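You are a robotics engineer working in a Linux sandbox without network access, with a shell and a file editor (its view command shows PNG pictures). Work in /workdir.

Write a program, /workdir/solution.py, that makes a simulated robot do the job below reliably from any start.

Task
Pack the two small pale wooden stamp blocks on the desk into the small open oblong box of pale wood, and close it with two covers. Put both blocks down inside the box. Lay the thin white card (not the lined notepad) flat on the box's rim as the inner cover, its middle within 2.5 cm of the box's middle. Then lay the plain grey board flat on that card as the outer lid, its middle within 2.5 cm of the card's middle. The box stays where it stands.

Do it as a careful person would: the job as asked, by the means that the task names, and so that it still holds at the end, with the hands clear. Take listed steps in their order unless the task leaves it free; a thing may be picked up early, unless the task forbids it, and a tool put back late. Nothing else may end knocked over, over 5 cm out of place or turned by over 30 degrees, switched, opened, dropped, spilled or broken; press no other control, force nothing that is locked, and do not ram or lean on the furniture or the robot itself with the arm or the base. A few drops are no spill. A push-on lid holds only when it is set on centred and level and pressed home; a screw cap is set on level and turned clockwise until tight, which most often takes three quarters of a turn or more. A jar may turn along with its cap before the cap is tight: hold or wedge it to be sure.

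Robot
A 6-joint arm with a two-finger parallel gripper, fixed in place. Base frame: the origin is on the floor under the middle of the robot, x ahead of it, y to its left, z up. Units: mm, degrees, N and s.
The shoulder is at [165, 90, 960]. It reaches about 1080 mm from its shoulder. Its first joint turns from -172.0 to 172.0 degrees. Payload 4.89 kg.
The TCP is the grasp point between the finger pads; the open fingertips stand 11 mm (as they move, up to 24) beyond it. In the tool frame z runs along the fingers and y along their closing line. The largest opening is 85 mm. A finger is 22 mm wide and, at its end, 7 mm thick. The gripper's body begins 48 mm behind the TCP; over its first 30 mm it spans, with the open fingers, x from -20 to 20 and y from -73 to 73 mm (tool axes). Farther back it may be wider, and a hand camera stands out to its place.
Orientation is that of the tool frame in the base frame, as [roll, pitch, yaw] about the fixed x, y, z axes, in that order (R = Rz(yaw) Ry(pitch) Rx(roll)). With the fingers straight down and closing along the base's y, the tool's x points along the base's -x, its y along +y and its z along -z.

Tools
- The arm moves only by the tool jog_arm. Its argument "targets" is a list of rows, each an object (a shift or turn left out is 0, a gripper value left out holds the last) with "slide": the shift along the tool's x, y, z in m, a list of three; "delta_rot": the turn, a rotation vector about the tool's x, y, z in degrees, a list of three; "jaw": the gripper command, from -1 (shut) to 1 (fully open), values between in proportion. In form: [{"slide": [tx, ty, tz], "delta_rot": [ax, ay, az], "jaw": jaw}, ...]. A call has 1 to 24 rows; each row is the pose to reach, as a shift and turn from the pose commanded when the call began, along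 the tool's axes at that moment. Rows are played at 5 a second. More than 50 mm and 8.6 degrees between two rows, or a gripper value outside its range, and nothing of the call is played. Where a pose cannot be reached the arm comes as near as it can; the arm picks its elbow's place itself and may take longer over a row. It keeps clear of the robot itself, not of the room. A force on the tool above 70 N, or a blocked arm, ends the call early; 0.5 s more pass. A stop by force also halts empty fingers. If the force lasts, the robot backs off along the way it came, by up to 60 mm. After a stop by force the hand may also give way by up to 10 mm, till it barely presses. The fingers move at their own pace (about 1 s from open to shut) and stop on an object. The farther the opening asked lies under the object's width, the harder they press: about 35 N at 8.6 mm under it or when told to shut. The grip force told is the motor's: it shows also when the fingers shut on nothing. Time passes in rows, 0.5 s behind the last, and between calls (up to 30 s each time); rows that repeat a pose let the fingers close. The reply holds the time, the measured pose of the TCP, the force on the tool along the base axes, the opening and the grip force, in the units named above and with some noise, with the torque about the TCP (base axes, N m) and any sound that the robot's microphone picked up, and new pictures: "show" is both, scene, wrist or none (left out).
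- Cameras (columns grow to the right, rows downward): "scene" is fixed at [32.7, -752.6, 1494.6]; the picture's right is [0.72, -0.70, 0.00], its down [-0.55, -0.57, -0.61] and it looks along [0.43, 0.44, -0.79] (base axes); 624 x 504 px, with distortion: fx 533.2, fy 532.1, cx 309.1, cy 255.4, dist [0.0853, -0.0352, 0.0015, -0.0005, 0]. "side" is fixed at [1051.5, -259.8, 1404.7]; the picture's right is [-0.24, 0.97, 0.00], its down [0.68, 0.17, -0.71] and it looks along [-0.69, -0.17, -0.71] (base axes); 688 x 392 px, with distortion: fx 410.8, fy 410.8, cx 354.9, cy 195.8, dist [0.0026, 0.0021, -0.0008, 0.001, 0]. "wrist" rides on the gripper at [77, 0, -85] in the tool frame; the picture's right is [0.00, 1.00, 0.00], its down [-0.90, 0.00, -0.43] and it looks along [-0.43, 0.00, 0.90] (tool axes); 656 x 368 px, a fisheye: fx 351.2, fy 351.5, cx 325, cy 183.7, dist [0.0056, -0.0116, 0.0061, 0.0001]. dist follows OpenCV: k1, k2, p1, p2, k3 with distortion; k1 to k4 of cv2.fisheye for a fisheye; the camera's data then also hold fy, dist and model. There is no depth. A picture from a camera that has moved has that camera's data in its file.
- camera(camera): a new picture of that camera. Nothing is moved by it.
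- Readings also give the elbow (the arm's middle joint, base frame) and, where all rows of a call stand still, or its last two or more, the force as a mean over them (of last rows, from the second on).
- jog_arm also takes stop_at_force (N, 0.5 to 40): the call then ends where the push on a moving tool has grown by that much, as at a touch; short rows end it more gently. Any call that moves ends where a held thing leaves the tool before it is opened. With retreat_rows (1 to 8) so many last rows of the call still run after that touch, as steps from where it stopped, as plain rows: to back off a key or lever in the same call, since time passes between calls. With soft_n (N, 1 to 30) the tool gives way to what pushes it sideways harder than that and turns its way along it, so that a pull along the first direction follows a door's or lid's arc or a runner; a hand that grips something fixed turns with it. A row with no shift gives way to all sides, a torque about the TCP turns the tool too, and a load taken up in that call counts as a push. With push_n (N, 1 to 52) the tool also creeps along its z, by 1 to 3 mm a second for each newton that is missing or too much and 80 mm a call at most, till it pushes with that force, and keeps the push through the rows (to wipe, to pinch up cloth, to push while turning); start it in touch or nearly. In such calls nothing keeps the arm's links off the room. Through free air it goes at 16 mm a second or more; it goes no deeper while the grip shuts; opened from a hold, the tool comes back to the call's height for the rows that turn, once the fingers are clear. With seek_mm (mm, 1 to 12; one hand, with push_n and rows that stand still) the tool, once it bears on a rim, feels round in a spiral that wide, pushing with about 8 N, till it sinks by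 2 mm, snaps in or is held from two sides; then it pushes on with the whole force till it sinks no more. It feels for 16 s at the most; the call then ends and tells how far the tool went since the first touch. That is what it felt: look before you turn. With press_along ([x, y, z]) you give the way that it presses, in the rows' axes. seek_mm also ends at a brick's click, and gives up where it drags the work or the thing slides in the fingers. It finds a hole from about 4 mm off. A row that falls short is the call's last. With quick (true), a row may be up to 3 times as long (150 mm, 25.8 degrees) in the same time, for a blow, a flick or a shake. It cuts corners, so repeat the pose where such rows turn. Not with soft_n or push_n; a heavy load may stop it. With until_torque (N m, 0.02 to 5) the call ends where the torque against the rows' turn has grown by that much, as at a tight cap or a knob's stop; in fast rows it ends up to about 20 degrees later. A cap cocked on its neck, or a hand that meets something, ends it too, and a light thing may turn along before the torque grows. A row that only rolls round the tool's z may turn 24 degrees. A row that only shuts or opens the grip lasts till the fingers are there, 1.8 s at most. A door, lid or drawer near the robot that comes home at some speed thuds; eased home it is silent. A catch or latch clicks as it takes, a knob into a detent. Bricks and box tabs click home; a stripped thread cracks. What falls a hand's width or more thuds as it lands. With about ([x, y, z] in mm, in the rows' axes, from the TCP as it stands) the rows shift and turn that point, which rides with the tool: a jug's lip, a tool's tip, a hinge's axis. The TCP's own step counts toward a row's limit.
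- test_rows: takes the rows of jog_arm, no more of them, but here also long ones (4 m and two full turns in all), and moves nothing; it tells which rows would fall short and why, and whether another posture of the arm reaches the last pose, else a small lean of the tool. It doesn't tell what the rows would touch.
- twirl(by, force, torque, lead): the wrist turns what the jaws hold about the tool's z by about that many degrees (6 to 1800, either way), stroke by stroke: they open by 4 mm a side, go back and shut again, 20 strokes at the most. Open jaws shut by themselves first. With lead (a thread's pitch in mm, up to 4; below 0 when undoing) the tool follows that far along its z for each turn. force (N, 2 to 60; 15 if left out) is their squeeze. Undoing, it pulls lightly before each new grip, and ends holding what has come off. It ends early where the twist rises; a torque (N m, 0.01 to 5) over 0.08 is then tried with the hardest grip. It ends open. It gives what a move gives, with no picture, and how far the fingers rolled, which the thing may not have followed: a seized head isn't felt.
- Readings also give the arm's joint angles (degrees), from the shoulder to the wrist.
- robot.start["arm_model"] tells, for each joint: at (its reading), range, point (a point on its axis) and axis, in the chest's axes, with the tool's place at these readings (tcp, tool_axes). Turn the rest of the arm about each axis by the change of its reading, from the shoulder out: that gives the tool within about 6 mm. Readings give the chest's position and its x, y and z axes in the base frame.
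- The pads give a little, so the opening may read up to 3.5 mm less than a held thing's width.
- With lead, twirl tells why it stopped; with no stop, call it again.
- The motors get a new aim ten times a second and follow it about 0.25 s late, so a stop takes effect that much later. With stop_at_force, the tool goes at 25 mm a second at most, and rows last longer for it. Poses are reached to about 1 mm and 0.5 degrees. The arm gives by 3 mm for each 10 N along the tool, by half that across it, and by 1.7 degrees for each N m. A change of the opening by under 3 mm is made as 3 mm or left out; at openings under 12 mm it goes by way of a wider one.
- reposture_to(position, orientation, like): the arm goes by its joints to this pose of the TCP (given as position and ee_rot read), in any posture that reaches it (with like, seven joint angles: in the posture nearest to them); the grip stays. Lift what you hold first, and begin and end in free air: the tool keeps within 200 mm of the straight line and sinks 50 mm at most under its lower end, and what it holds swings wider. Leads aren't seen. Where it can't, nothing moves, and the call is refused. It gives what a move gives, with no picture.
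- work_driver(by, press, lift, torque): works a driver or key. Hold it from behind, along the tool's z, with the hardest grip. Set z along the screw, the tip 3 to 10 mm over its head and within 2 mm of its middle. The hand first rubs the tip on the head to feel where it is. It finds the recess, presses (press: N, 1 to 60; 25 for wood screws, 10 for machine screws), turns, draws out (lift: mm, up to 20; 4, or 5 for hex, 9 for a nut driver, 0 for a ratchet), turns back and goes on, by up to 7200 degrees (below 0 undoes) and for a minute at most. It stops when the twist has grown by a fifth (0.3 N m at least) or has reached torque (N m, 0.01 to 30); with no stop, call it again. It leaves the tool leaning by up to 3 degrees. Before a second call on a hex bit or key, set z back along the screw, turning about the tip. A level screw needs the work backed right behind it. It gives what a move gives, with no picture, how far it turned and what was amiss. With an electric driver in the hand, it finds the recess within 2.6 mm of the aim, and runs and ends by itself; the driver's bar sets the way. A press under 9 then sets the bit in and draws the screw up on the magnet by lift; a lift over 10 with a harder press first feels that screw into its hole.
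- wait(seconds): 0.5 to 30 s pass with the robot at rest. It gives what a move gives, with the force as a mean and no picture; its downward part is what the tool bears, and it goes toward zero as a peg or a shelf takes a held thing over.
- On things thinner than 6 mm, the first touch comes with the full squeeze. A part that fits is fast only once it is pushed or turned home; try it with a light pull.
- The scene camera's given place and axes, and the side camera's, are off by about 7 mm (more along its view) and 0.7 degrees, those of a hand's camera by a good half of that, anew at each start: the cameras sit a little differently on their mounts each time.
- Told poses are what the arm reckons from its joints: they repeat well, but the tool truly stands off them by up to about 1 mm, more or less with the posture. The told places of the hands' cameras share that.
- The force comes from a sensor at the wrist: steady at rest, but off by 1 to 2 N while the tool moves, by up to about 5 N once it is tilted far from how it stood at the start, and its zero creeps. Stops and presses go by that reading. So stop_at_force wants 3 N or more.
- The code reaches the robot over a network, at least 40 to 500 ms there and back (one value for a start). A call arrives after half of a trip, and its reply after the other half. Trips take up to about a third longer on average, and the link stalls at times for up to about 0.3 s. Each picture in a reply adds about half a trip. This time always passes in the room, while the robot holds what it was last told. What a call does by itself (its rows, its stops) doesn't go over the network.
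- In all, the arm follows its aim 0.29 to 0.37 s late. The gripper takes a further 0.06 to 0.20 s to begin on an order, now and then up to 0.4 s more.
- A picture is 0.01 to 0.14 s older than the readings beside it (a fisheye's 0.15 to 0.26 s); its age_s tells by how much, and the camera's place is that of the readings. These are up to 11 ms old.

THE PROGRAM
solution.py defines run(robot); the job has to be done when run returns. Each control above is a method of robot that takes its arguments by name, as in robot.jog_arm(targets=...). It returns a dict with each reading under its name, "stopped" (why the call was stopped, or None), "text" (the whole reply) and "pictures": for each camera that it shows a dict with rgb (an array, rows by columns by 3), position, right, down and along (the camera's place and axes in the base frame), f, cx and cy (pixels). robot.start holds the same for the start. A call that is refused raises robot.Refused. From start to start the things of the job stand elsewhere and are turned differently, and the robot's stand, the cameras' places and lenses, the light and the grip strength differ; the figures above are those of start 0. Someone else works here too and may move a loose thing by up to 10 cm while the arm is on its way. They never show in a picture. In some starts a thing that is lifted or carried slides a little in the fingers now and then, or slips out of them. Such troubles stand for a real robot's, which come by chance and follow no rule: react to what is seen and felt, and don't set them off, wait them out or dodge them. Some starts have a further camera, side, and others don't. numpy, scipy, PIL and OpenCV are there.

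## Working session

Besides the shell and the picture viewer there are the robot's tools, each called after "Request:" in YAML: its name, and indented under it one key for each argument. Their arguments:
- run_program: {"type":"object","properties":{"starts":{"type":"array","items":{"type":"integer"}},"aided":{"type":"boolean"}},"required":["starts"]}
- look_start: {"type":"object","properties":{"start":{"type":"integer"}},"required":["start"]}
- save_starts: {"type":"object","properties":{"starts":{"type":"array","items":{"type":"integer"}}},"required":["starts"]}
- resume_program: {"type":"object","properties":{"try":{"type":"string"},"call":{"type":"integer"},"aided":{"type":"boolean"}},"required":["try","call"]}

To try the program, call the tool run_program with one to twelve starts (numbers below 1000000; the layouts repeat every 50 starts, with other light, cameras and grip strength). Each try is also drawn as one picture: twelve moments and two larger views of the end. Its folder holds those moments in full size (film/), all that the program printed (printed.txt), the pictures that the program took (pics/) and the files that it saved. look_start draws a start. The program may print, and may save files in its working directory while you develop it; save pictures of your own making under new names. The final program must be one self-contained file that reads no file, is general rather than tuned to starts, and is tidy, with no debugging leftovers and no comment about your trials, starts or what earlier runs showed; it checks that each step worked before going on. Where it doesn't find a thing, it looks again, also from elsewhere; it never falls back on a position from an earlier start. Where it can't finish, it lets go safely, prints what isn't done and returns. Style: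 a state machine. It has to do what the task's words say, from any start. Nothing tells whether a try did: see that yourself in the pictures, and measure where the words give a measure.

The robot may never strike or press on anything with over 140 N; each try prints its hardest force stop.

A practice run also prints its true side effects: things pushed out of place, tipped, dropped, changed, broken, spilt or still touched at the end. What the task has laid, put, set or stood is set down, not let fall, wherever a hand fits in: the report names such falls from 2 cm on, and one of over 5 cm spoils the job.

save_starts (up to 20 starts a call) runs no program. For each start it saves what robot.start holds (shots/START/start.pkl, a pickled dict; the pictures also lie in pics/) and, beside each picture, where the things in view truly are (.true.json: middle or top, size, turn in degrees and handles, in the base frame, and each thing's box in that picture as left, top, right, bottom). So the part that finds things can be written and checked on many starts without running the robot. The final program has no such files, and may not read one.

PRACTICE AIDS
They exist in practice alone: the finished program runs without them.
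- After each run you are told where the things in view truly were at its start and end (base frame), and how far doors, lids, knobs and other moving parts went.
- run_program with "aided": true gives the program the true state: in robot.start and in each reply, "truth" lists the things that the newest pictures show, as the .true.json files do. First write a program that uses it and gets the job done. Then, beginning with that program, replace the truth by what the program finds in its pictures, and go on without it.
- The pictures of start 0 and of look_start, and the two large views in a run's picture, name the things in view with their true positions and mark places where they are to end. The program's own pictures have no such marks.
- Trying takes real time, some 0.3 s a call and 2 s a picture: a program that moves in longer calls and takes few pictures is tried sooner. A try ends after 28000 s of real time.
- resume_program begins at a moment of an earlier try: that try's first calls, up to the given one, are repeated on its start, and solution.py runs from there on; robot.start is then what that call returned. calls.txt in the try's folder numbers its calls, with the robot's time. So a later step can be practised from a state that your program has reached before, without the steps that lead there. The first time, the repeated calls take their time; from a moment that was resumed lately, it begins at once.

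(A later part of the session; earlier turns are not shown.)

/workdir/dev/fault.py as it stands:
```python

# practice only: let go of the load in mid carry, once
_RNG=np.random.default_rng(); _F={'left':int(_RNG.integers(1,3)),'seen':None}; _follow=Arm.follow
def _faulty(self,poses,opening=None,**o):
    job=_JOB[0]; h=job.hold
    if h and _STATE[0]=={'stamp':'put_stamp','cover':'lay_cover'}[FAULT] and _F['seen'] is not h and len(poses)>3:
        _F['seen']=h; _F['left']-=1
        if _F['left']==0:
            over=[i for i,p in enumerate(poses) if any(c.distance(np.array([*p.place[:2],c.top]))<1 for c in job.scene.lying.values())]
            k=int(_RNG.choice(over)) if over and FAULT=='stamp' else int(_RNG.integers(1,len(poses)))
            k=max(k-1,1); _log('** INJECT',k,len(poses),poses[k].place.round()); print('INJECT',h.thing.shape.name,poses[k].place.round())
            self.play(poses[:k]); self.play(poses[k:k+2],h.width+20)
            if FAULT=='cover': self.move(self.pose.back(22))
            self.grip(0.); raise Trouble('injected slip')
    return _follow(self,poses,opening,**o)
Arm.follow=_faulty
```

View /workdir/v/a.png

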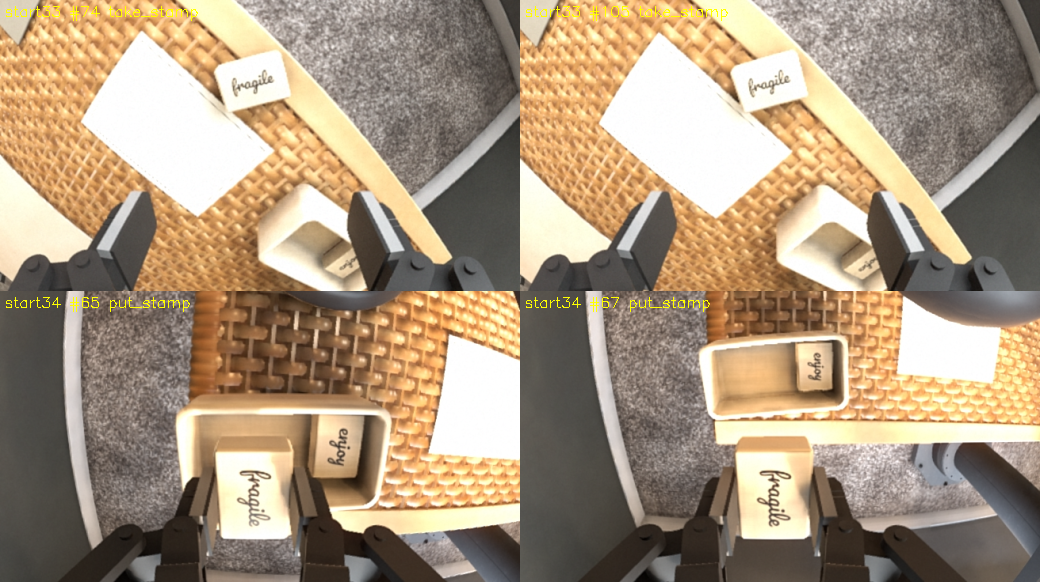

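```bash
cd /workdir && ls && wc -l src/*.py && cat build.sh && cat src/a_head.py src/b_hand.py
```

```text
build.sh
dev
mont.py
pics
runs
shots
solution.py
src
start0
tr.py
tr2.py
v
  258 src/a_head.py
  126 src/b_hand.py
  444 src/c_vision.py
  146 src/d_scene.py
  331 src/e_plan.py
   74 src/f_arm.py
  356 src/g_job.py
 1735 total
#!/bin/bash
# build.sh [dev [stamp|cover]]
cd /workdir; cat src/[a-z]_*.py > solution.py; [ "$1" = dev ] && cat dev/hook.py >> solution.py
[ -n "$2" ] && { echo "FAULT='$2'"; cat dev/fault.py; } >> solution.py
python3 -m py_compile solution.py && wc -l solution.py; rm -rf __pycache__
"""Pack two stamps into a wooden box and close it with a card and a board.

The hand camera finds the desk, the tall things on it and the things of the job by
their outlines.  The stamps are pinched from above and set down in the box.  Each
cover is slid over the desk's front edge, taken by its faces with a level hand and
laid on the box.  Lengths are in mm and angles in degrees, in the base frame.
"""
from collections import Counter
from dataclasses import dataclass, replace
from enum import Enum, auto
from itertools import islice, product

import cv2
import numpy as np
from scipy.optimize import least_squares
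from scipy.spatial.transform import Rotation

UP = np.array([0.0, 0.0, 1.0])


class Trouble(Exception):
    """A step did not work out; the job looks again and goes on from what it sees."""


# ---------------------------------------------------------------- geometry

def turn(axis, angle):
    axis = np.asarray(axis, float)
    return Rotation.from_rotvec(axis / np.linalg.norm(axis) * angle, degrees=True).as_matrix()


def spins(angles):
    """The matrices that turn level points (x, y) by each of the angles."""
    cos, sin = np.cos(np.radians(angles)), np.sin(np.radians(angles))
    return np.stack([np.stack([cos, -sin], 1), np.stack([sin, cos], 1)], 1)


def heading(angle):
    return np.array([np.cos(np.radians(angle)), np.sin(np.radians(angle)), 0.0])


def bearing(way):
    return float(np.degrees(np.arctan2(way[1], way[0])))


def wrap(angle, period=360.0):
    return (angle + period / 2) % period - period / 2


def ramp(value, low, high):
    return np.clip((value - low) / (high - low), 0.0, 1.0)


def grid(*axes):
    return np.stack(np.meshgrid(*axes, indexing="ij"), -1).reshape(-1, len(axes))


def span(reach, step):
    count = int(reach // step)
    return step * np.arange(-count, count + 1.0)


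@dataclass(frozen=True, eq=False)
class Pose:
    """A place of the TCP; the columns of axes are the tool's x, y and z."""
    place: np.ndarray
    axes: np.ndarray

    def shifted(self, shift):
        return Pose(self.place + shift, self.axes)

    def back(self, distance):
        return self.shifted(-distance * self.axes[:, 2])

    def turned(self, pivot, axis, angle):
        spin = turn(axis, angle)
        return Pose(pivot + spin @ (self.place - pivot), spin @ self.axes)

    def world(self, points):
        return points @ self.axes.T + self.place

    def local(self, points):
        return (points - self.place) @ self.axes

    def way_to(self, other):
        """The shift and the rotation vector that lead to another pose, in the tool's axes."""
        return self.local(other.place), Rotation.from_matrix(self.axes.T @ other.axes).as_rotvec(degrees=True)

    def line_to(self, other, step, twist=6.0):
        """Evenly spaced poses up to another one, at most step mm and twist degrees apart."""
        shift, spin = self.way_to(other)
        count = int(np.ceil(max(np.linalg.norm(shift) / step, np.linalg.norm(spin) / twist, 1)))
        return [Pose(self.world(shift * t), self.axes @ Rotation.from_rotvec(spin * t, degrees=True).as_matrix())
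                for t in np.linspace(0, 1, count + 1)[1:]]

    def through(self, corners, step, twist=6.0):
        return [pose for one, two in zip([self, *corners], corners) for pose in one.line_to(two, step, twist)]


def hand_down(camera_heading, lean=0.0):
    """Tool axes with the fingers down; a positive lean tips the hand toward its camera."""
    x = heading(camera_heading)
    return turn(np.cross(UP, x), lean) @ np.column_stack([x, np.cross(x, UP), -UP])


def hand_level(finger_heading, pitch=0.0):
    """Tool axes with one finger above the other; a positive pitch points them downward."""
    z = heading(finger_heading)
    return turn(np.cross(UP, z), pitch) @ np.column_stack([np.cross(UP, z), UP, z])


@dataclass(frozen=True)
class Shape:
    name: str
    length: float
    width: float
    height: float
    rubber: tuple = None    # the way that a stamp's rubber faces: along, across, up


STAMP = Shape("stamp", 48.0, 34.0, 23.0, (0, 0, -1))
STAMP_ON_SIDE = Shape("stamp", 48.0, 23.0, 34.0, (0, 1, 0))
STAMP_ON_END = Shape("stamp", 34.0, 23.0, 48.0, (0, 1, 0))
STAMP_ON_BACK = Shape("stamp", 48.0, 34.0, 23.0, (0, 0, 1))
BOX = Shape("box", 130.0, 70.0, 50.0)
CARD = Shape("card", 148.0, 105.0, 1.0)
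BOARD = Shape("board", 160.0, 120.0, 4.0)
BOX_WALL, BOX_FLOOR = 4.5, 5.0
DESK_HEIGHT = 735.0     # nominal; the hand feels for the true one
TRIM_WIDTH, TRIM_THICK = 27.0, 15.0     # the wooden strip along the desk's front
SHADE_RADIUS, SHADE_RIM, LAMP_HEIGHT = 83.0, 151.0, 305.0
FOOT_RADIUS, FOOT_HEIGHT = 70.0, 30.0
SORTER_HEIGHT = 410.0
LAMP_BERTH = 7.0


@dataclass(frozen=True)
class Thing:
    """A block that stands level: its middle, the heading of its length, its underside."""
    shape: Shape
    x: float
    y: float
    yaw: float
    foot: float
    score: float = 1.0

    @property
    def top(self):
        return self.foot + self.shape.height

    @property
    def xy(self):
        return np.array([self.x, self.y])

    def point(self, along=0.0, across=0.0, height=0.0):
        return (np.array([self.x, self.y, self.foot + height])
                + along * heading(self.yaw) + across * heading(self.yaw + 90))

    def local(self, points):
        return (points - self.point()) @ turn(UP, self.yaw)

    def lattice(self, count=2, grow=0.0):
        """Points spread evenly over the underside and the top."""
        unit = np.linspace(-1, 1, count)
        local = grid(unit * (self.shape.length / 2 + grow), unit * (self.shape.width / 2 + grow),
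                     [0.0, self.shape.height])
        return local @ turn(UP, self.yaw).T + self.point()

    def distance(self, points):
        half = np.array([self.shape.length, self.shape.width, self.shape.height]) / 2
        return block_distance(np.abs(self.local(points) - half[2] * UP) - half)

    def reach(self, way):
        """How far it extends from its middle in a level direction."""
        return float(((self.lattice() - self.point()) @ way).max())

    def radius(self, way):
        """How far its outline lies from its middle in a level direction."""
        return 0.5 / np.abs(self.local(self.point() + way)[:2] / [self.shape.length, self.shape.width]).max()

    def at(self, point, yaw=None):
        return replace(self, x=point[0], y=point[1], foot=point[2], yaw=self.yaw if yaw is None else yaw)

    def gap_to(self, other):
        return float(np.linalg.norm(self.xy - other.xy))


@dataclass(frozen=True)
class Pit:
    """The box as an obstacle to a hand that works inside it."""
    box: Thing

    def mouth(self):
        return self.box.lattice(grow=-BOX_WALL)[1::2]

    def distance(self, points):
        local = self.box.local(points)
        to_wall = (np.array([BOX.length, BOX.width]) / 2 - BOX_WALL - np.abs(local[..., :2])).min(-1)
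        return block_distance(np.stack([to_wall, local[..., 2] - BOX.height], -1))


def block_distance(beyond):
    """Signed distance to a block, from how far points lie beyond its faces."""
    return np.linalg.norm(np.maximum(beyond, 0), axis=-1) + np.minimum(beyond.max(-1), 0)


@dataclass
class Desk:
    """The desk's top and front edge, and the tall things that stand on it."""
    z: float = DESK_HEIGHT
    edge_y: float = None        # where the front edge crosses x = 0
    yaw: float = 0.0            # heading of the front edge
    sorter_x: float = None      # the file sorter's face that looks at the work
    shade: np.ndarray = None    # the axes of the lamp's shade and foot
    foot: np.ndarray = None

    @property
    def inward(self):
        return heading(self.yaw - 90)

    def depth(self, points):
        """How far points lie behind the front edge."""
        return (np.asarray(points)[..., :2] - [0.0, self.edge_y]) @ self.inward[:2]

    def point(self, x, depth, height=0.0):
        on_edge = np.array([x, self.edge_y + x * np.tan(np.radians(self.yaw)), self.z + height])
        return on_edge + depth * self.inward

    def area(self, xs, depths, step):
        """Spots (x, y) spread over a part of the top."""
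        return np.array([self.point(x, depth)[:2] for x, depth in grid(np.arange(*xs, step), np.arange(*depths, step))])

    def shade_points(self):
        rings = grid(np.radians([0, 25, 50, 75]), np.radians(np.arange(0, 360, 20)))
        rise, around = rings.T
        unit = np.stack([np.cos(rise) * np.cos(around), np.cos(rise) * np.sin(around), np.sin(rise)], 1)
        return np.array([*self.shade, self.z + SHADE_RIM]) + (SHADE_RADIUS + 3) * unit

    def distance(self, points):
        """Signed distance from points to the desk, the file sorter and the lamp."""
        depth, height = self.depth(points), points[..., 2] - self.z

        def post(axis, radius, low, high):
            out = np.linalg.norm(points[..., :2] - axis, axis=-1) - radius
            return block_distance(np.stack([out, low - height, height - high], -1))

        dome = np.linalg.norm(points - [*self.shade, self.z + SHADE_RIM], axis=-1) - SHADE_RADIUS - LAMP_BERTH
        beside = np.linalg.norm(points[..., :2] - self.shade, axis=-1) - SHADE_RADIUS - LAMP_BERTH
        under = block_distance(np.stack([beside, SHADE_RIM - LAMP_BERTH - height], -1))
        return np.minimum.reduce([
            block_distance(np.stack([-depth, height], -1)),
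            block_distance(np.stack([points[..., 0] - self.sorter_x, 40 - depth, height - SORTER_HEIGHT], -1)) - 12,
            np.where(height < SHADE_RIM, under, dome),
            post(self.shade, 32, SHADE_RIM + 20, LAMP_HEIGHT),
            post(self.foot, FOOT_RADIUS, 0, FOOT_HEIGHT + 5),
            post(self.foot, 50, 0, LAMP_HEIGHT)])


# ---------------------------------------------------------------- the arm and its room

JAW_OPEN = 85.0
FINGER_HALF, FINGER_THICK = 11.5, 14.0
CAMERA = np.array([77.0, 0.0, -85.0])
SHOULDER = np.array([60.0, 0.0, 960.0])     # where the first two joints' axes meet
UPPER_ARM, FOREARM, WRIST_ASIDE, WRIST, TOOL = 425.0, 392.0, 134.0, 100.0, 242.0
JOINT_RANGES = np.array([[-165, 165], [-90, 105], [14, 158], [-55, 260], [-155, 155], [-168, 168]])


def fingertip(opening):
    """How far the fingertips stand beyond the TCP."""
    return np.sqrt(57.5 ** 2 - (opening / 2 - 5.7) ** 2) - 33.0


def finger_spheres(opening, side):
    """One finger's pad and its linkage as rows of (x, y, z, radius) in the tool frame."""
    face, tip = opening / 2, fingertip(opening)
    pad = [(x, side * (face + out), tip - back, 0.0)
           for back, thick in ((0, 7.0), (6, FINGER_THICK), (16, FINGER_THICK), (26, FINGER_THICK), (36, FINGER_THICK))
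           for out in (0.0, thick) for x in (-FINGER_HALF, 0.0, FINGER_HALF)]
    crank = np.arccos((face - 5.7) / 57.5) - np.radians(56.7)
    knuckle = np.array([30.6 + 31.7 * np.cos(crank), -83.5 + 31.7 * np.sin(crank)])
    inner, outer = np.array([face + 10, tip - 45]), np.array([face + 26, tip - 51])
    joints = [inner, (inner + outer) / 2] + [outer + (knuckle - outer) * t for t in (0, 0.33, 0.67, 1)]
    links = [(x, side * y, z, 7.5) for y, z in joints for x in (-8.5, 8.5)]
    return np.array(pad), np.array(links)


def hand_spheres(opening):
    """Fingers, body, camera and cable block as rows of (x, y, z, radius)."""
    body = [(0, -15, -66, 21), (0, 15, -66, 21), (83, 0, -98, 24), (55, 0, -114, 12)]
    body += [(0, 0, z, 40) for z in (-100, -125, -150)]
    body += [(-48, y, z, 9) for y in (-9, 9) for z in (-86, -99, -112)]
    return np.vstack([*finger_spheres(opening, -1), *finger_spheres(opening, 1), body])


def hand_outlines(pose, opening):
    """Clouds of points whose hulls cover the fingers in the hand camera's picture."""
    star = np.vstack([np.eye(3), -np.eye(3)])
    return [pose.world((part[:, None, :3] + (part[:, None, 3:] + 3.0) * star).reshape(-1, 3))
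            for side in (-1, 1) for part in finger_spheres(opening, side)]


def posture(pose, flipped):
    """The six joint angles for a pose and spheres that cover the links, or None out of reach."""
    finger = pose.axes[:, 2]
    wrist = pose.place - TOOL * finger - SHOULDER
    with np.errstate(invalid="ignore", divide="ignore"):
        swing = np.degrees(np.arctan2(wrist[1], wrist[0]) - np.arcsin(WRIST_ASIDE / np.hypot(*wrist[:2])))
        ahead, left = heading(swing), heading(swing + 90)
        bend = np.arccos(finger @ left) * (-1 if flipped else 1)
        link = np.cross(finger, left) / np.sin(bend)
        end = wrist - WRIST * link - WRIST_ASIDE * left
        elbow = np.arccos((end @ end - UPPER_ARM ** 2 - FOREARM ** 2) / (2 * UPPER_ARM * FOREARM))
        lift = np.arctan2(end @ ahead, end[2]) - np.arctan2(FOREARM * np.sin(elbow), UPPER_ARM + FOREARM * np.cos(elbow))
        nod = wrap(np.degrees(lift + elbow - np.arctan2(link @ ahead, link[2])) - 14) + 104
        roll = np.arctan2(np.cross(pose.axes[:, 0], link) @ finger, -link @ pose.axes[:, 0])
        joints = np.array([swing, np.degrees(lift), np.degrees(elbow), nod, np.degrees(bend), np.degrees(roll)])
        if not (np.isfinite(joints).all() and (np.abs(np.sin(bend)) > 0.3)):
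            return None
    crook = UPPER_ARM * (np.sin(lift) * ahead + np.cos(lift) * UP)
    middles = [crook + (end - crook) * t for t in np.linspace(0, 1, 8)]
    middles += [end + WRIST_ASIDE * left * t for t in (0.5, 1)] + [wrist + finger * z for z in (0, 50)]
    return joints, np.column_stack([np.array(middles) + SHOULDER, [65] + [55] * 7 + [62, 62, 62, 45]])


def tool_axes(joints):
    swing, lift, elbow, nod, bend, roll = joints
    left = heading(swing + 90)
    link = turn(left, lift + elbow + 90 - nod) @ UP
    finger = turn(link, -bend) @ left
    x = turn(finger, roll) @ -link
    return np.column_stack([x, np.cross(finger, x), finger])


class Room:
    """What the arm has to keep clear of, with its jaws at some opening and a load in them."""

    def __init__(self, obstacles, opening, load=None, flipped=False):
        self.obstacles, self.flipped = list(obstacles), flipped
        self.most_bend = np.interp(opening, [32, 60], [155, 143])    # open fingers meet the forearm sooner
        self.spheres = hand_spheres(opening)
        if load is not None:
            self.spheres = np.vstack([self.spheres, np.column_stack([load, np.zeros(len(load))])])

    def clearance(self, *poses):
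        """The least gap to any obstacle over the poses; minus infinity where the arm cannot go."""
        least = np.inf
        for pose in poses:
            joints, links = posture(pose, self.flipped) or (None, None)
            if joints is None or (joints < JOINT_RANGES[:, 0]).any() or (joints > JOINT_RANGES[:, 1]).any():
                return -np.inf
            if self.flipped and (links[-2, 0] < SHOULDER[0] + 275 or -joints[4] > self.most_bend):
                return -np.inf      # the hand would meet the robot itself
            middles = np.vstack([pose.world(self.spheres[:, :3]), links[:, :3]])
            radii = np.concatenate([self.spheres[:, 3], links[:, 3]])
            least = min(least, *((obstacle.distance(middles) - radii).min() for obstacle in self.obstacles))
        return least

    def allows(self, margin, start, goal):
        """Whether the straight way between two poses leaves that margin."""
        return self.clearance(start) > margin and all(self.clearance(pose) > margin for pose in start.line_to(goal, 15))

    def swing(self, start, goal, step):
        """A straight way on which the wrist's joints turn evenly, and so stay in their ranges."""
        ends = [posture(pose, self.flipped)[0] for pose in (start, goal)]
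        turns = [Rotation.from_matrix(tool_axes(ends[0] + (ends[1] - ends[0]) * t)) for t in np.linspace(0, 1, 13)]
        widest = max((one.inv() * two).magnitude() for one, two in zip(turns, turns[1:]))
        count = int(np.ceil(max(np.linalg.norm(goal.place - start.place) / step, np.degrees(widest) * 12 / 7.5, 1)))
        return [Pose(start.place + (goal.place - start.place) * t, tool_axes(ends[0] + (ends[1] - ends[0]) * t))
                for t in np.linspace(0, 1, count + 1)[1:]]

    def route(self, start, goal, inward, step):
        """Poses of a free way: straight if that can be, else higher up, off the desk or farther out."""
        margin = min(self.clearance(start, goal) - 1.0, 10.0)
        detours = sorted(product((0, 60, 140, 240), (0, 70, 150, 260), (0, 110)), key=sum)
        for (rise, pull, out), ends in product(detours, ((1, 0), (0, 1), (1, 1))):
            detour = rise * UP - pull * inward + out * heading(0)
            first, last = start.shifted(detour * ends[0]), goal.shifted(detour * ends[1])
            if self.clearance(first, last) <= margin:
                continue
            way = start.line_to(first, step) + self.swing(first, last, step) + last.line_to(goal, step)
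            if self.clearance(*start.through(way, 15)) > margin:
                return way
        return None
```

```bash
cd /workdir && cat src/c_vision.py
```

```text
# ---------------------------------------------------------------- seeing

MAP_ORIGIN, MAP_STEP, MAP_SIZE = np.array([-200.0, -1100.0]), 1.25, (1000, 700)
SIDE_NORMALS = np.array([[1.0, 0.0], [0.0, 1.0], [-1.0, 0.0], [0.0, -1.0]])
POOR_MATCH, FAIR_MATCH, GOOD_MATCH, SURE_MATCH = 0.5, 0.7, 0.75, 0.9


def paleness(rgb):
    """Near 1 for white and grey, near 0.5 for the desk's cane, in any light."""
    return 1 - (rgb[..., 0] - rgb[..., 2]) / (rgb[..., 0] + 10)


def redness(rgb):
    """From 0 to 1, how much each pixel looks like a stamp's rubber."""
    red, green, blue = cv2.split(cv2.GaussianBlur(rgb, (0, 0), 0.7))
    hue = (red - 2 * green + np.minimum(blue, green)) / (red + 25)
    return ramp(hue - np.median(hue), 0.14, 0.26).astype(np.float32)


def disc(diameter):
    size = int(diameter / MAP_STEP) // 2 * 2 + 1
    return cv2.getStructuringElement(cv2.MORPH_ELLIPSE, (size, size))


def map_points(z, stride):
    """The middles of the map's cells, taken stride by stride together."""
    columns, rows = np.meshgrid(*(np.arange(0, count, stride) + (stride - 1) / 2 for count in MAP_SIZE))
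    return np.dstack([np.dstack([columns, rows]) * MAP_STEP + MAP_ORIGIN, np.full(rows.shape, z)])


class View:
    """A picture of the hand camera, and the same picture laid flat on the desk's plane."""

    def __init__(self, picture, hand_parts):
        self.picture = picture
        self.rgb = np.asarray(picture["rgb"], np.float32)
        self.red = redness(self.rgb)
        self.whitened = self.rgb + self.red[..., None] * (190 - self.rgb)   # rubber counts as pale wood
        self.hand_parts = hand_parts
        self.focal = np.array([picture["f"], picture.get("fy", picture["f"])])
        self.centre = np.array([picture["cx"], picture["cy"]])
        self.lens = np.asarray(picture.get("dist", np.zeros(5)), float)
        self.fisheye = picture.get("model") == "fisheye"
        self.seat(np.zeros(6))

    def seat(self, mount):
        """Correct the told place of the camera by a shift and a turn in its own axes."""
        told = Rotation.from_matrix([self.picture[axis] for axis in ("right", "down", "along")]).as_matrix()
        self.place = np.asarray(self.picture["position"], float) + mount[:3] @ told
        self.axes = Rotation.from_rotvec(mount[3:], degrees=True).as_matrix() @ told

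    def project(self, points):
        local = (points - self.place) @ self.axes.T
        aside = np.hypot(local[..., 0], local[..., 1]) + 1e-9
        angle, k = np.minimum(np.arctan2(aside, local[..., 2]), 1.3), self.lens
        if self.fisheye:
            radius = angle * np.polyval([k[3], k[2], k[1], k[0], 1], angle ** 2)
        else:
            flat = np.tan(np.minimum(angle, 0.95))
            radius = flat * np.polyval([k[4], k[1], k[0], 1], flat ** 2)
        return local[..., :2] * (radius / aside)[..., None] * self.focal + self.centre

    def sample(self, image, points):
        pixels = self.project(points).astype(np.float32)
        flat = pixels.reshape(-1, pixels.shape[-2], 2)
        values = cv2.remap(image, flat, None, cv2.INTER_LINEAR)
        return values.reshape(points.shape[:-1] + image.shape[2:])

    def lay_flat(self, desk):
        """Make the maps: what is in sight, how pale and how bright it is."""
        self.z = desk.z
        self.sight = np.zeros(self.rgb.shape[:2], np.float32)
        self.sight[3:-3, 3:-3] = 1
        for part in self.hand_parts + ([desk.shade_points()] if desk.shade is not None else []):
            hull = cv2.convexHull(self.project(part).round().astype(np.int32))
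            cv2.fillConvexPoly(self.sight, hull, 0)
        self.sight = cv2.erode(self.sight, np.ones((5, 5)))
        coarse = map_points(desk.z, 2)
        self.trim = cv2.resize(under_trim(desk, CARD, coarse).astype(np.uint8), MAP_SIZE) > 0
        pixels = cv2.resize(self.project(coarse).astype(np.float32), MAP_SIZE)
        self.seen = cv2.remap(self.sight, pixels, None, cv2.INTER_LINEAR) > 0.99
        colours = cv2.GaussianBlur(cv2.remap(self.whitened, pixels, None, cv2.INTER_LINEAR), (0, 0), 0.8)
        self.pale = paleness(colours)
        self.plain = cv2.morphologyEx(self.pale, cv2.MORPH_OPEN, disc(7))
        self.bright = np.log(colours[..., 1] + 10)
        self.blue = cv2.blur(colours[..., 2], (5, 5))
        self.rubber = cv2.dilate(cv2.remap(self.red, pixels, None, cv2.INTER_LINEAR), disc(5))
        woven = self.seen & (self.plain < 0.62) & (self.plain > 0.25)
        if woven.sum() < 500:
            raise Trouble("the desk is not in the picture")
        self.cane = float(np.median(self.plain[woven]))
        _, self.cane_green, self.cane_blue = np.median(colours[woven], 0)
        self.not_cane = ramp(self.plain, self.cane + 0.06, self.cane + 0.16)
        self.tint = self.whitened[..., 2] - (self.cane + 0.03) * self.whitened[..., 0]

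    def cell(self, points):
        """Flat indices of the map cells in which points show."""
        drop = (self.place[2] - self.z) / np.maximum(self.place[2] - points[..., 2:], 1.0)
        spot = self.place[:2] + (points[..., :2] - self.place[:2]) * drop
        index = np.clip(np.rint((spot - MAP_ORIGIN) / MAP_STEP), 0, np.array(MAP_SIZE) - 1).astype(np.int32)
        return index[..., 1] * MAP_SIZE[0] + index[..., 0]

    def hull(self, points):
        """The map cells that the convex hull of points covers."""
        rows, columns = np.divmod(self.cell(points), MAP_SIZE[0])
        corners = cv2.convexHull(np.stack([columns, rows], 1).astype(np.int32))
        return cv2.fillConvexPoly(np.zeros(self.seen.shape, np.uint8), corners, 1) > 0

    def free(self, screens):
        """The map cells in sight that no screen hides; of a pit, only the mouth shows."""
        free = self.seen
        for screen in screens:
            free = free & (self.hull(screen.mouth()) if isinstance(screen, Pit) else ~self.hull(screen.lattice(grow=3.0)))
        return free


def outline(shape, poses, foot, eye, count):
    """Points on the four sides of a block's outline as seen from eye, and their outward normals.

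    The arrays run over (pose, side, point, xyz).  A side that faces the eye shows its
    lower edge against the ground, any other side its upper edge.
    """
    half = np.array([shape.length, shape.width]) / 2
    along = SIDE_NORMALS[:, ::-1] * (half - min(0.2 * shape.width, 10.0))
    local = (SIDE_NORMALS * half)[:, None] + along[:, None] * np.linspace(-1, 1, count)[:, None]
    spin = spins(-poses[:, 2])
    normals = (SIDE_NORMALS @ spin)[:, :, None]
    points = local[None] @ spin[:, None] + poses[:, None, None, :2]
    facing = ((eye[:2] - points) * normals).sum(-1, keepdims=True) > 0
    rubber = 2.5 if shape is STAMP else 0.0
    points = np.concatenate([points, np.where(facing, foot + rubber, foot + shape.height)], -1)
    return points, np.concatenate([normals, np.zeros_like(normals[..., :1])], -1)


def under_trim(desk, shape, points):
    """The card is so thin that it cannot be told from the strip along the desk's front."""
    if shape is not CARD or desk.edge_y is None:
        return np.zeros(points.shape[:-1], bool)
    return (np.abs(desk.depth(points) - TRIM_WIDTH / 2) < TRIM_WIDTH / 2 + 3) & (points[..., 2] < desk.z + 10)


def markings(view, sight, shape, poses, foot):
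    """From 0 to 1, how well the lettering or the rubber shows on a stamp's top at each pose."""
    def mean(image, alongs, acrosses):
        spots = np.einsum("pij,sj->psi", spins(poses[:, 2]), grid(alongs, acrosses)) + poses[:, None, :2]
        cells = view.cell(np.insert(spots, 2, foot + shape.height, -1))
        return (image.take(cells) * sight.take(cells).all(1, keepdims=True)).mean(1)

    if shape is STAMP:
        line = span(15, 3)
        margin = np.minimum(mean(view.bright, line, [-12]), mean(view.bright, line, [12]))
        middle = mean(view.bright, line, span(3, 3))
        return np.maximum(ramp(margin - middle, 0.02, 0.10) * (middle > 0), mean(view.rubber, line, span(12, 12)))
    line, beyond = span(shape.length / 2 - 4, 3), shape.length / 2 + 3
    strips = [mean(view.rubber, line, [side]) - np.maximum(*(mean(view.rubber, [end], [side]) for end in (-beyond, beyond)))
              for side in (-10.5, 10.5)]
    return ramp(np.maximum(*strips), 0.1, 0.7)


def rate(views, sights, desk, shape, poses, foot, reach, glimpse=False):
    """From 0 to 1, how well the views show a pale block's outline and face at each pose.

    Three of its sides have to be in sight, for a glimpse two.  A stamp on a cover
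    shows little outline, so there its markings count as well.
    """
    evidence, count, face, face_count = np.zeros((4, len(poses), 4))
    middle = np.column_stack([poses[:, :2], np.full(len(poses), foot + shape.height)])[:, None, None]
    for view, sight in zip(views, sights):
        points, normals = outline(shape, poses, foot, view.place, 7)
        up_the_wall = (middle - points) * 0.3 * UP
        inner, outer = view.cell(points - normals * reach + up_the_wall), view.cell(points + normals * reach)
        usable = sight.take(inner) & sight.take(outer) & ~under_trim(desk, shape, points)
        inside = view.pale.take(inner)
        on_cane = ramp(inside - view.plain.take(outer), 0.04, 0.16)
        on_pale = ramp(np.hypot(inside - view.pale.take(outer),
                                0.6 * (view.bright.take(inner) - view.bright.take(outer))), 0.025, 0.10)
        ground = view.not_cane.take(outer)
        step = (on_cane * (1 - ground) + 0.8 * on_pale * ground) * ramp(inside - view.cane, 0.05, 0.14)
        evidence += (step * ramp(view.blue.take(inner) / view.cane_blue, 0.6, 0.9) * usable).sum(-1)
        count += usable.sum(-1)
        spots = middle + (points - middle) * [0.7, 0.7, 0.0]
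        cells = view.cell(spots)
        usable = sight.take(cells) & ~under_trim(desk, shape, spots)
        if shape is BOX:
            hollow = np.median(view.bright.take(inner), (1, 2)) - view.bright.take(cells).min((1, 2))
            fits = ramp(hollow, 0.0, 0.15)[:, None, None]
        else:
            lit = (0.7, 1.0) if shape is BOARD else (0.9, 1.25)
            fits = view.not_cane.take(cells) * ramp(view.blue.take(cells) / view.cane_blue, *lit)
        face += (fits * usable).sum(-1)
        face_count += usable.sum(-1)
    shown = count >= 2
    sides = evidence / np.maximum(count, 1)
    mean = (sides * shown).sum(1) / np.maximum(shown.sum(1), 1)
    worth = np.array([0, 0, 1, 1, 1] if glimpse else [0, 0, 0, 0.92, 1])[shown.sum(1)]
    score = (0.75 * mean + 0.25 * np.where(shown, sides, 1).min(1)) * worth
    if shape.rubber and foot > desk.z + 0.5:
        marked = [markings(view, sight, shape, poses, foot) for view, sight in zip(views, sights)]
        score += 0.3 * np.sort(marked, 0)[-2:].mean(0)
    return score * ramp(face.sum(1) / np.maximum(face_count.sum(1), 1), 0.5, 0.9)


def search(views, desk, shape, spots, foot, screens=(), yaw=0.0, twist=90.0):
    """The best match of a shape at the given spots, turned from yaw by twist at most; None if it is poor."""
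    sights = [view.free(screens) for view in views]
    tops = np.column_stack([spots, np.full(len(spots), foot + shape.height)])
    filled, count = np.zeros((2, len(spots)))
    size = (int((1.2 if shape is BOX else 0.6) * shape.width / MAP_STEP),) * 2
    for view, sight in zip(views, sights):
        fill = np.maximum(view.not_cane, view.trim & (shape is CARD)) * (view.blue > 0.7 * view.cane_blue)
        cells = view.cell(tops)
        filled += cv2.blur(fill, size).take(cells) * sight.take(cells)
        count += sight.take(cells)
    spots = spots[filled > (0.25 if shape is BOX else 0.7) * np.maximum(count, 1)]
    if not len(spots):
        return None

    def best(poses, reach, keep):
        scores = np.concatenate([rate(views, sights, desk, shape, part, foot, reach)
                                 for part in np.array_split(poses, len(poses) // 2000 + 1)])
        order = np.argsort(-scores)[:keep]
        return poses[order], scores[order]

    step = np.degrees(2.5 / shape.length)
    yaws = yaw + span(twist, 5 * step)
    rough, _ = best(np.column_stack([np.repeat(spots, len(yaws), 0), np.tile(yaws, len(spots))]), 5.5, 25)
    poses, scores = best((rough[:, None] + grid(span(3, 1.5), span(3, 1.5), step * np.arange(-2, 3))).reshape(-1, 3), 3.0, 1)
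    return Thing(shape, *poses[0], foot, float(scores[0])) if scores[0] > POOR_MATCH else None


def best_of(matches):
    return max(filter(None, matches), key=lambda thing: thing.score, default=None)


def around(thing, reach):
    return thing.xy + grid(span(reach, 5.0), span(reach, 5.0))


def rubber_shown(views, stamp):
    """From 0 to 1, how red the pictures are where the rubber of a tipped stamp would show."""
    shape, normal, reds = stamp.shape, np.array(stamp.shape.rubber, float), []
    unit = grid(*[np.linspace(-0.7, 0.7, 5)] * 3) * (1 - normal) + normal
    for view in views:
        facing = stamp.local(view.place) @ normal > 0.3 * (view.place[2] - stamp.top)
        spots = unit if facing else unit * [1, 1, 0] + [0, 0, 0.9]
        local = (spots + UP) * [shape.length, shape.width, shape.height] / 2 + span(3, 1)[:, None, None] * normal
        points = local @ turn(UP, stamp.yaw).T + stamp.point()
        if view.sample(view.sight, points).mean() > 0.9:
            reds.append(view.sample(view.red, points).mean(1).max())
    return max(reds, default=0.0)


def search_stamp(views, desk, spots, foot, screens):
    """The best match of a stamp, upright or tipped; the rubber tells which way it lies."""
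    upright = search(views, desk, STAMP, spots, foot, screens)
    if upright and rubber_shown(views, replace(upright, shape=STAMP_ON_BACK)) > 0.5:
        return replace(upright, shape=STAMP_ON_BACK)
    if upright and upright.score > SURE_MATCH and foot == desk.z:
        return upright
    matches = [upright] if upright else []
    for shape in (STAMP_ON_SIDE, STAMP_ON_END):
        match = search(views, desk, shape, spots, foot, screens)
        if match:
            match = max(match, moved(match, [0, 0, 180]), key=lambda stamp: rubber_shown(views, stamp))
            doubt = 0.3 * (1 - ramp(rubber_shown(views, match), 0.1, 0.5))
            matches.append(replace(match, score=match.score + 0.05 - doubt))
    return best_of(matches)


def find_packed(view, box):
    """The stamps in the box, best first: their tops are lighter than its shaded inside and bear lettering."""
    light = np.log(view.rgb[..., 1] + 10)
    plain = cv2.morphologyEx(light, cv2.MORPH_CLOSE, np.ones((7, 7)))
    ink, mouth = cv2.blur(ramp(plain - light, 0.08, 0.3).astype(np.float32), (3, 3)), view.free([Pit(box)])
    corner = np.array([STAMP.length, STAMP.width]) / 2
    poses = grid(span(45, 1.5), span(15, 1.5), np.arange(0.0, 180.0, 5.0))
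    reach = np.abs(poses[:, :2]) + np.abs(spins(poses[:, 2])) @ corner
    poses = poses[(reach < np.array([BOX.length, BOX.width]) / 2 - 2).all(1)]

    def on_top(spots):
        local = np.einsum("pij,sj->psi", spins(poses[:, 2]), spots.reshape(-1, 2)) + poses[:, None, :2]
        return box.point(height=BOX_FLOOR + STAMP.height) + local @ turn(UP, box.yaw).T[:2]

    normals = SIDE_NORMALS[:, None]
    sides = normals * corner + normals[..., ::-1] * (corner - 6) * np.linspace(-1, 1, 7)[:, None]
    inner, outer = on_top(sides - 2.0 * normals), on_top(sides + 2.0 * normals)
    usable = mouth.take(view.cell(outer))
    steps = ramp(view.sample(light, inner) - view.sample(light, outer), 0.0, 0.2)
    lettering = view.sample(ink, on_top(grid(span(15, 3), span(4, 2)))).mean(1)
    scores = 0.6 * (steps * usable).sum(1) / np.maximum(usable.sum(1), 14) + 0.4 * ramp(lettering, 0.05, 0.35)
    found = []
    for _ in range(2):
        best = scores.argmax()
        stamp = Thing(STAMP, 0, 0, 0, 0, float(scores[best]))
        found.append(stamp.at(box.point(*poses[best, :2], BOX_FLOOR), box.yaw + poses[best, 2]))
        scores = np.where(np.abs(poses[:, 0] - poses[best, 0]) < STAMP.width - 4, 0, scores)
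    return found


def edge_marks(view, desk, thing, reach, sight):
    """Where the picture shows pieces of a thing's outline: rows of (side, x, y, z, weight)."""
    pieces = 2 if thing.shape.name == "stamp" else 4
    points, normals = outline(thing.shape, np.array([[thing.x, thing.y, thing.yaw]]), thing.foot, view.place, pieces * 12)
    points, normals = points[0].reshape(4, pieces, 12, 3), normals[0]
    marks = []
    for side, piece in product(range(4), range(pieces)):
        line, normal = points[side, piece], normals[side, 0]
        pixels = view.project(np.array([line[0], line[-1], line[0] + normal]))
        run, off = pixels[1] - pixels[0], pixels[2] - pixels[0]
        pixel = np.linalg.norm(run) / max(abs(run[0] * off[1] - run[1] * off[0]), 1e-6)
        offsets = span(reach + 4 * pixel, pixel / 4)
        band = line + offsets[:, None, None] * normal
        if pixel > 4 or not sight.take(view.cell(band)).all() or under_trim(desk, thing.shape, line).any():
            continue
        profile = view.sample(view.tint, band).mean(1)
        fall = profile[:-10] - profile[10:]
        if view.not_cane.take(view.cell(band[-1])).mean() > 0.5:
            light = view.sample(view.rgb, band).mean((1, 2))
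            fall = np.hypot(fall, 0.5 * (light[:-10] - light[10:]))
        offsets = offsets[5:-5]
        peak = int(np.argmax(np.where(np.abs(offsets) <= reach, fall, -np.inf)))
        if fall[peak] < 8 or fall[peak] < fall[peak - 1:peak + 2].max():
            continue
        near = slice(max(peak - 5, 0), peak + 6)
        weights = np.maximum(fall[near] - 0.6 * fall[peak], 0)
        shift = weights @ offsets[near] / weights.sum()
        marks.append([side, *(line.mean(0) + shift * normal), min(fall[peak] / 25, 1.0) / (0.3 + 0.4 * pixel)])
    return np.array(marks).reshape(-1, 5)


def outline_misses(thing, sides, points):
    """How far points lie outside the named sides of a thing."""
    normals = SIDE_NORMALS[sides.astype(int)]
    half = np.abs(normals) @ [thing.shape.length / 2, thing.shape.width / 2]
    return (thing.local(points)[:, :2] * normals).sum(1) - half


def moved(thing, change):
    return replace(thing, x=thing.x + change[0], y=thing.y + change[1], yaw=thing.yaw + change[2])


def sharpen(views, desk, thing, screens=()):
    """Fit a roughly known thing to the edges in the pictures."""
    sights = [view.free(screens) for view in views]
    for reach in (4.0, 2.5):
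        marks = np.vstack([edge_marks(view, desk, thing, reach, sight) for view, sight in zip(views, sights)])
        if len(marks) < 4:
            break

        def misses(change):
            fit = outline_misses(moved(thing, change[:3]), marks[:, 0], marks[:, 1:4]) - change[3]
            return np.concatenate([fit * marks[:, 4], change * [0.2, 0.2, 0.2, 1.5]])

        thing = moved(thing, least_squares(misses, np.zeros(4), loss="cauchy").x)
    return thing


def calibrate(views, desk, things, mount):
    """Find the camera's true seat: the one with which all views agree on the things' outlines."""
    marks = []
    for view, (index, thing) in product(views, enumerate(things)):
        taller = [other for other in things if other.top > thing.top]
        match = search([view], desk, thing.shape, around(thing, 25.0), thing.foot, taller, thing.yaw, 6.0)
        if match:
            found = edge_marks(view, desk, sharpen([view], desk, match, taller), 2.5, view.free(taller))
            marks.append((view, index, found, (found[:, 1:4] - view.place) @ view.axes.T))

    def misses(values):
        for view in views:
            view.seat(values[:6])
        changes = values[6:].reshape(-1, 4)
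        parts = [values[:6] / [3.0, 3.0, 6.0, 0.4, 0.4, 0.4], (changes * [0.05, 0.05, 0.05, 1.5]).ravel()]
        for view, index, found, rays in marks:
            rays = rays @ view.axes
            points = view.place + rays * ((found[:, 3] - view.place[2]) / rays[:, 2])[:, None]
            fit = outline_misses(moved(things[index], changes[index]), found[:, 0], points) - changes[index, 3]
            parts.append(fit * found[:, 4])
        return np.concatenate(parts)

    values = least_squares(misses, np.concatenate([mount, np.zeros(4 * len(things))]), loss="soft_l1", f_scale=0.7).x
    return values[:6], [moved(thing, change) for thing, change in zip(things, values[6:].reshape(-1, 4))]


def find_edge(views, z):
    """The desk's front edge as (y at x = 0, heading): cane, then the strip, then the floor."""
    xs, lines = np.arange(100.0, 700.0, 5.0), grid(np.arange(-700.0, -270.0, 3.0), span(10, 1.0))
    for gap in (5.0, 2.5):
        points = np.dstack(np.broadcast_arrays(xs, lines[:, :1] + (xs - 400) * np.tan(np.radians(lines[:, 1:])), z))
        total, count = np.zeros((2, len(lines)))
        for view in views:
            rim = points - UP * TRIM_THICK * (view.place[1] > points[..., 1:2])
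            cells = [view.cell(line + [0, shift, 0]) for line, shift in
                     ((points, -TRIM_WIDTH - gap), (points, gap - TRIM_WIDTH), (rim, -gap), (rim, gap))]
            usable = view.seen.take(cells[0]) & view.seen.take(cells[3])
            cane, strip, lip, floor = (view.plain.take(cell) for cell in cells)
            darker = view.bright.take(cells[2]) - view.bright.take(cells[3])
            steps = 0.3 * ramp(strip - cane, 0.0, 0.15) + 0.7 * ramp(darker, 0.05, 0.6) * ramp(floor - view.cane, 0.1, 0.2)
            weights = usable * (1 - view.not_cane.take(cells[0]))
            total += (steps * weights).sum(1)
            count += weights.sum(1)
        scores = total / (count + 15 * len(views))
        top = np.maximum(scores - 0.9 * scores.max(), 0) + 1e-12
        y, yaw = top @ lines / top.sum()
        lines = [y, yaw] + grid(span(8, 0.5), span(1.5, 0.1))
    return (y - 400 * np.tan(np.radians(yaw)), yaw) if scores.max() > 0.2 else None


def find_lamp_part(views, spots, radius, z):
    """The axis of a round, black part of the lamp whose widest ring lies at height z."""
    ring = np.array([heading(angle) for angle in range(0, 360, 12)])
    blacks = []
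    for view in views:
        black = ramp(paleness(view.rgb) - view.cane, 0.15, 0.25) * ramp(-view.rgb[..., 1] / view.cane_green, -1.05, -0.85)
        blacks.append(cv2.GaussianBlur(black.astype(np.float32), (0, 0), 1.0))
    for gap in (9.0, 3.0):
        middles = np.column_stack([spots, np.full(len(spots), z)])[:, None]
        total, count = np.zeros((2, len(spots)))
        for view, black in zip(views, blacks):
            inner, outer = middles + (radius - gap) * ring, middles + (radius + gap) * ring
            usable = view.sample(view.sight, outer) > 0.99
            inside, outside = view.sample(black, inner), view.sample(black, outer)
            core = view.sample(black, middles + 0.6 * radius * ring)
            total += ((inside * (1 - outside) - (1 - inside) * 0.4 - (1 - core) * 0.2) * usable).sum(1)
            count += usable.sum(1)
        scores = total / np.maximum(count, 15 * len(views))
        axis, score = spots[scores.argmax()], scores.max()
        spots = axis + grid(span(12, 1.5), span(12, 1.5))
    return axis if score > 0.1 else None


def find_sorter(views, desk, covers):
    """The x at which the flat desk ends toward the file sorter."""
    xs = np.arange(-190.0, 400.0, 2.0)
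    points = np.array([[desk.point(x, depth) for depth in range(100, 270, 4)] for x in xs])
    flat, count = np.zeros((2, len(xs)))
    for view in views:
        cells = view.cell(points)
        bare = (view.not_cane < 0.5) | ~view.free(covers)
        flat += (bare & view.seen).take(cells).sum(1)
        count += view.seen.take(cells).sum(1)
    votes = np.where(count > 10, flat / np.maximum(count, 1) - 0.5, -0.5)
    return float(xs[np.argmin(np.cumsum(votes))]) + 6.0
```

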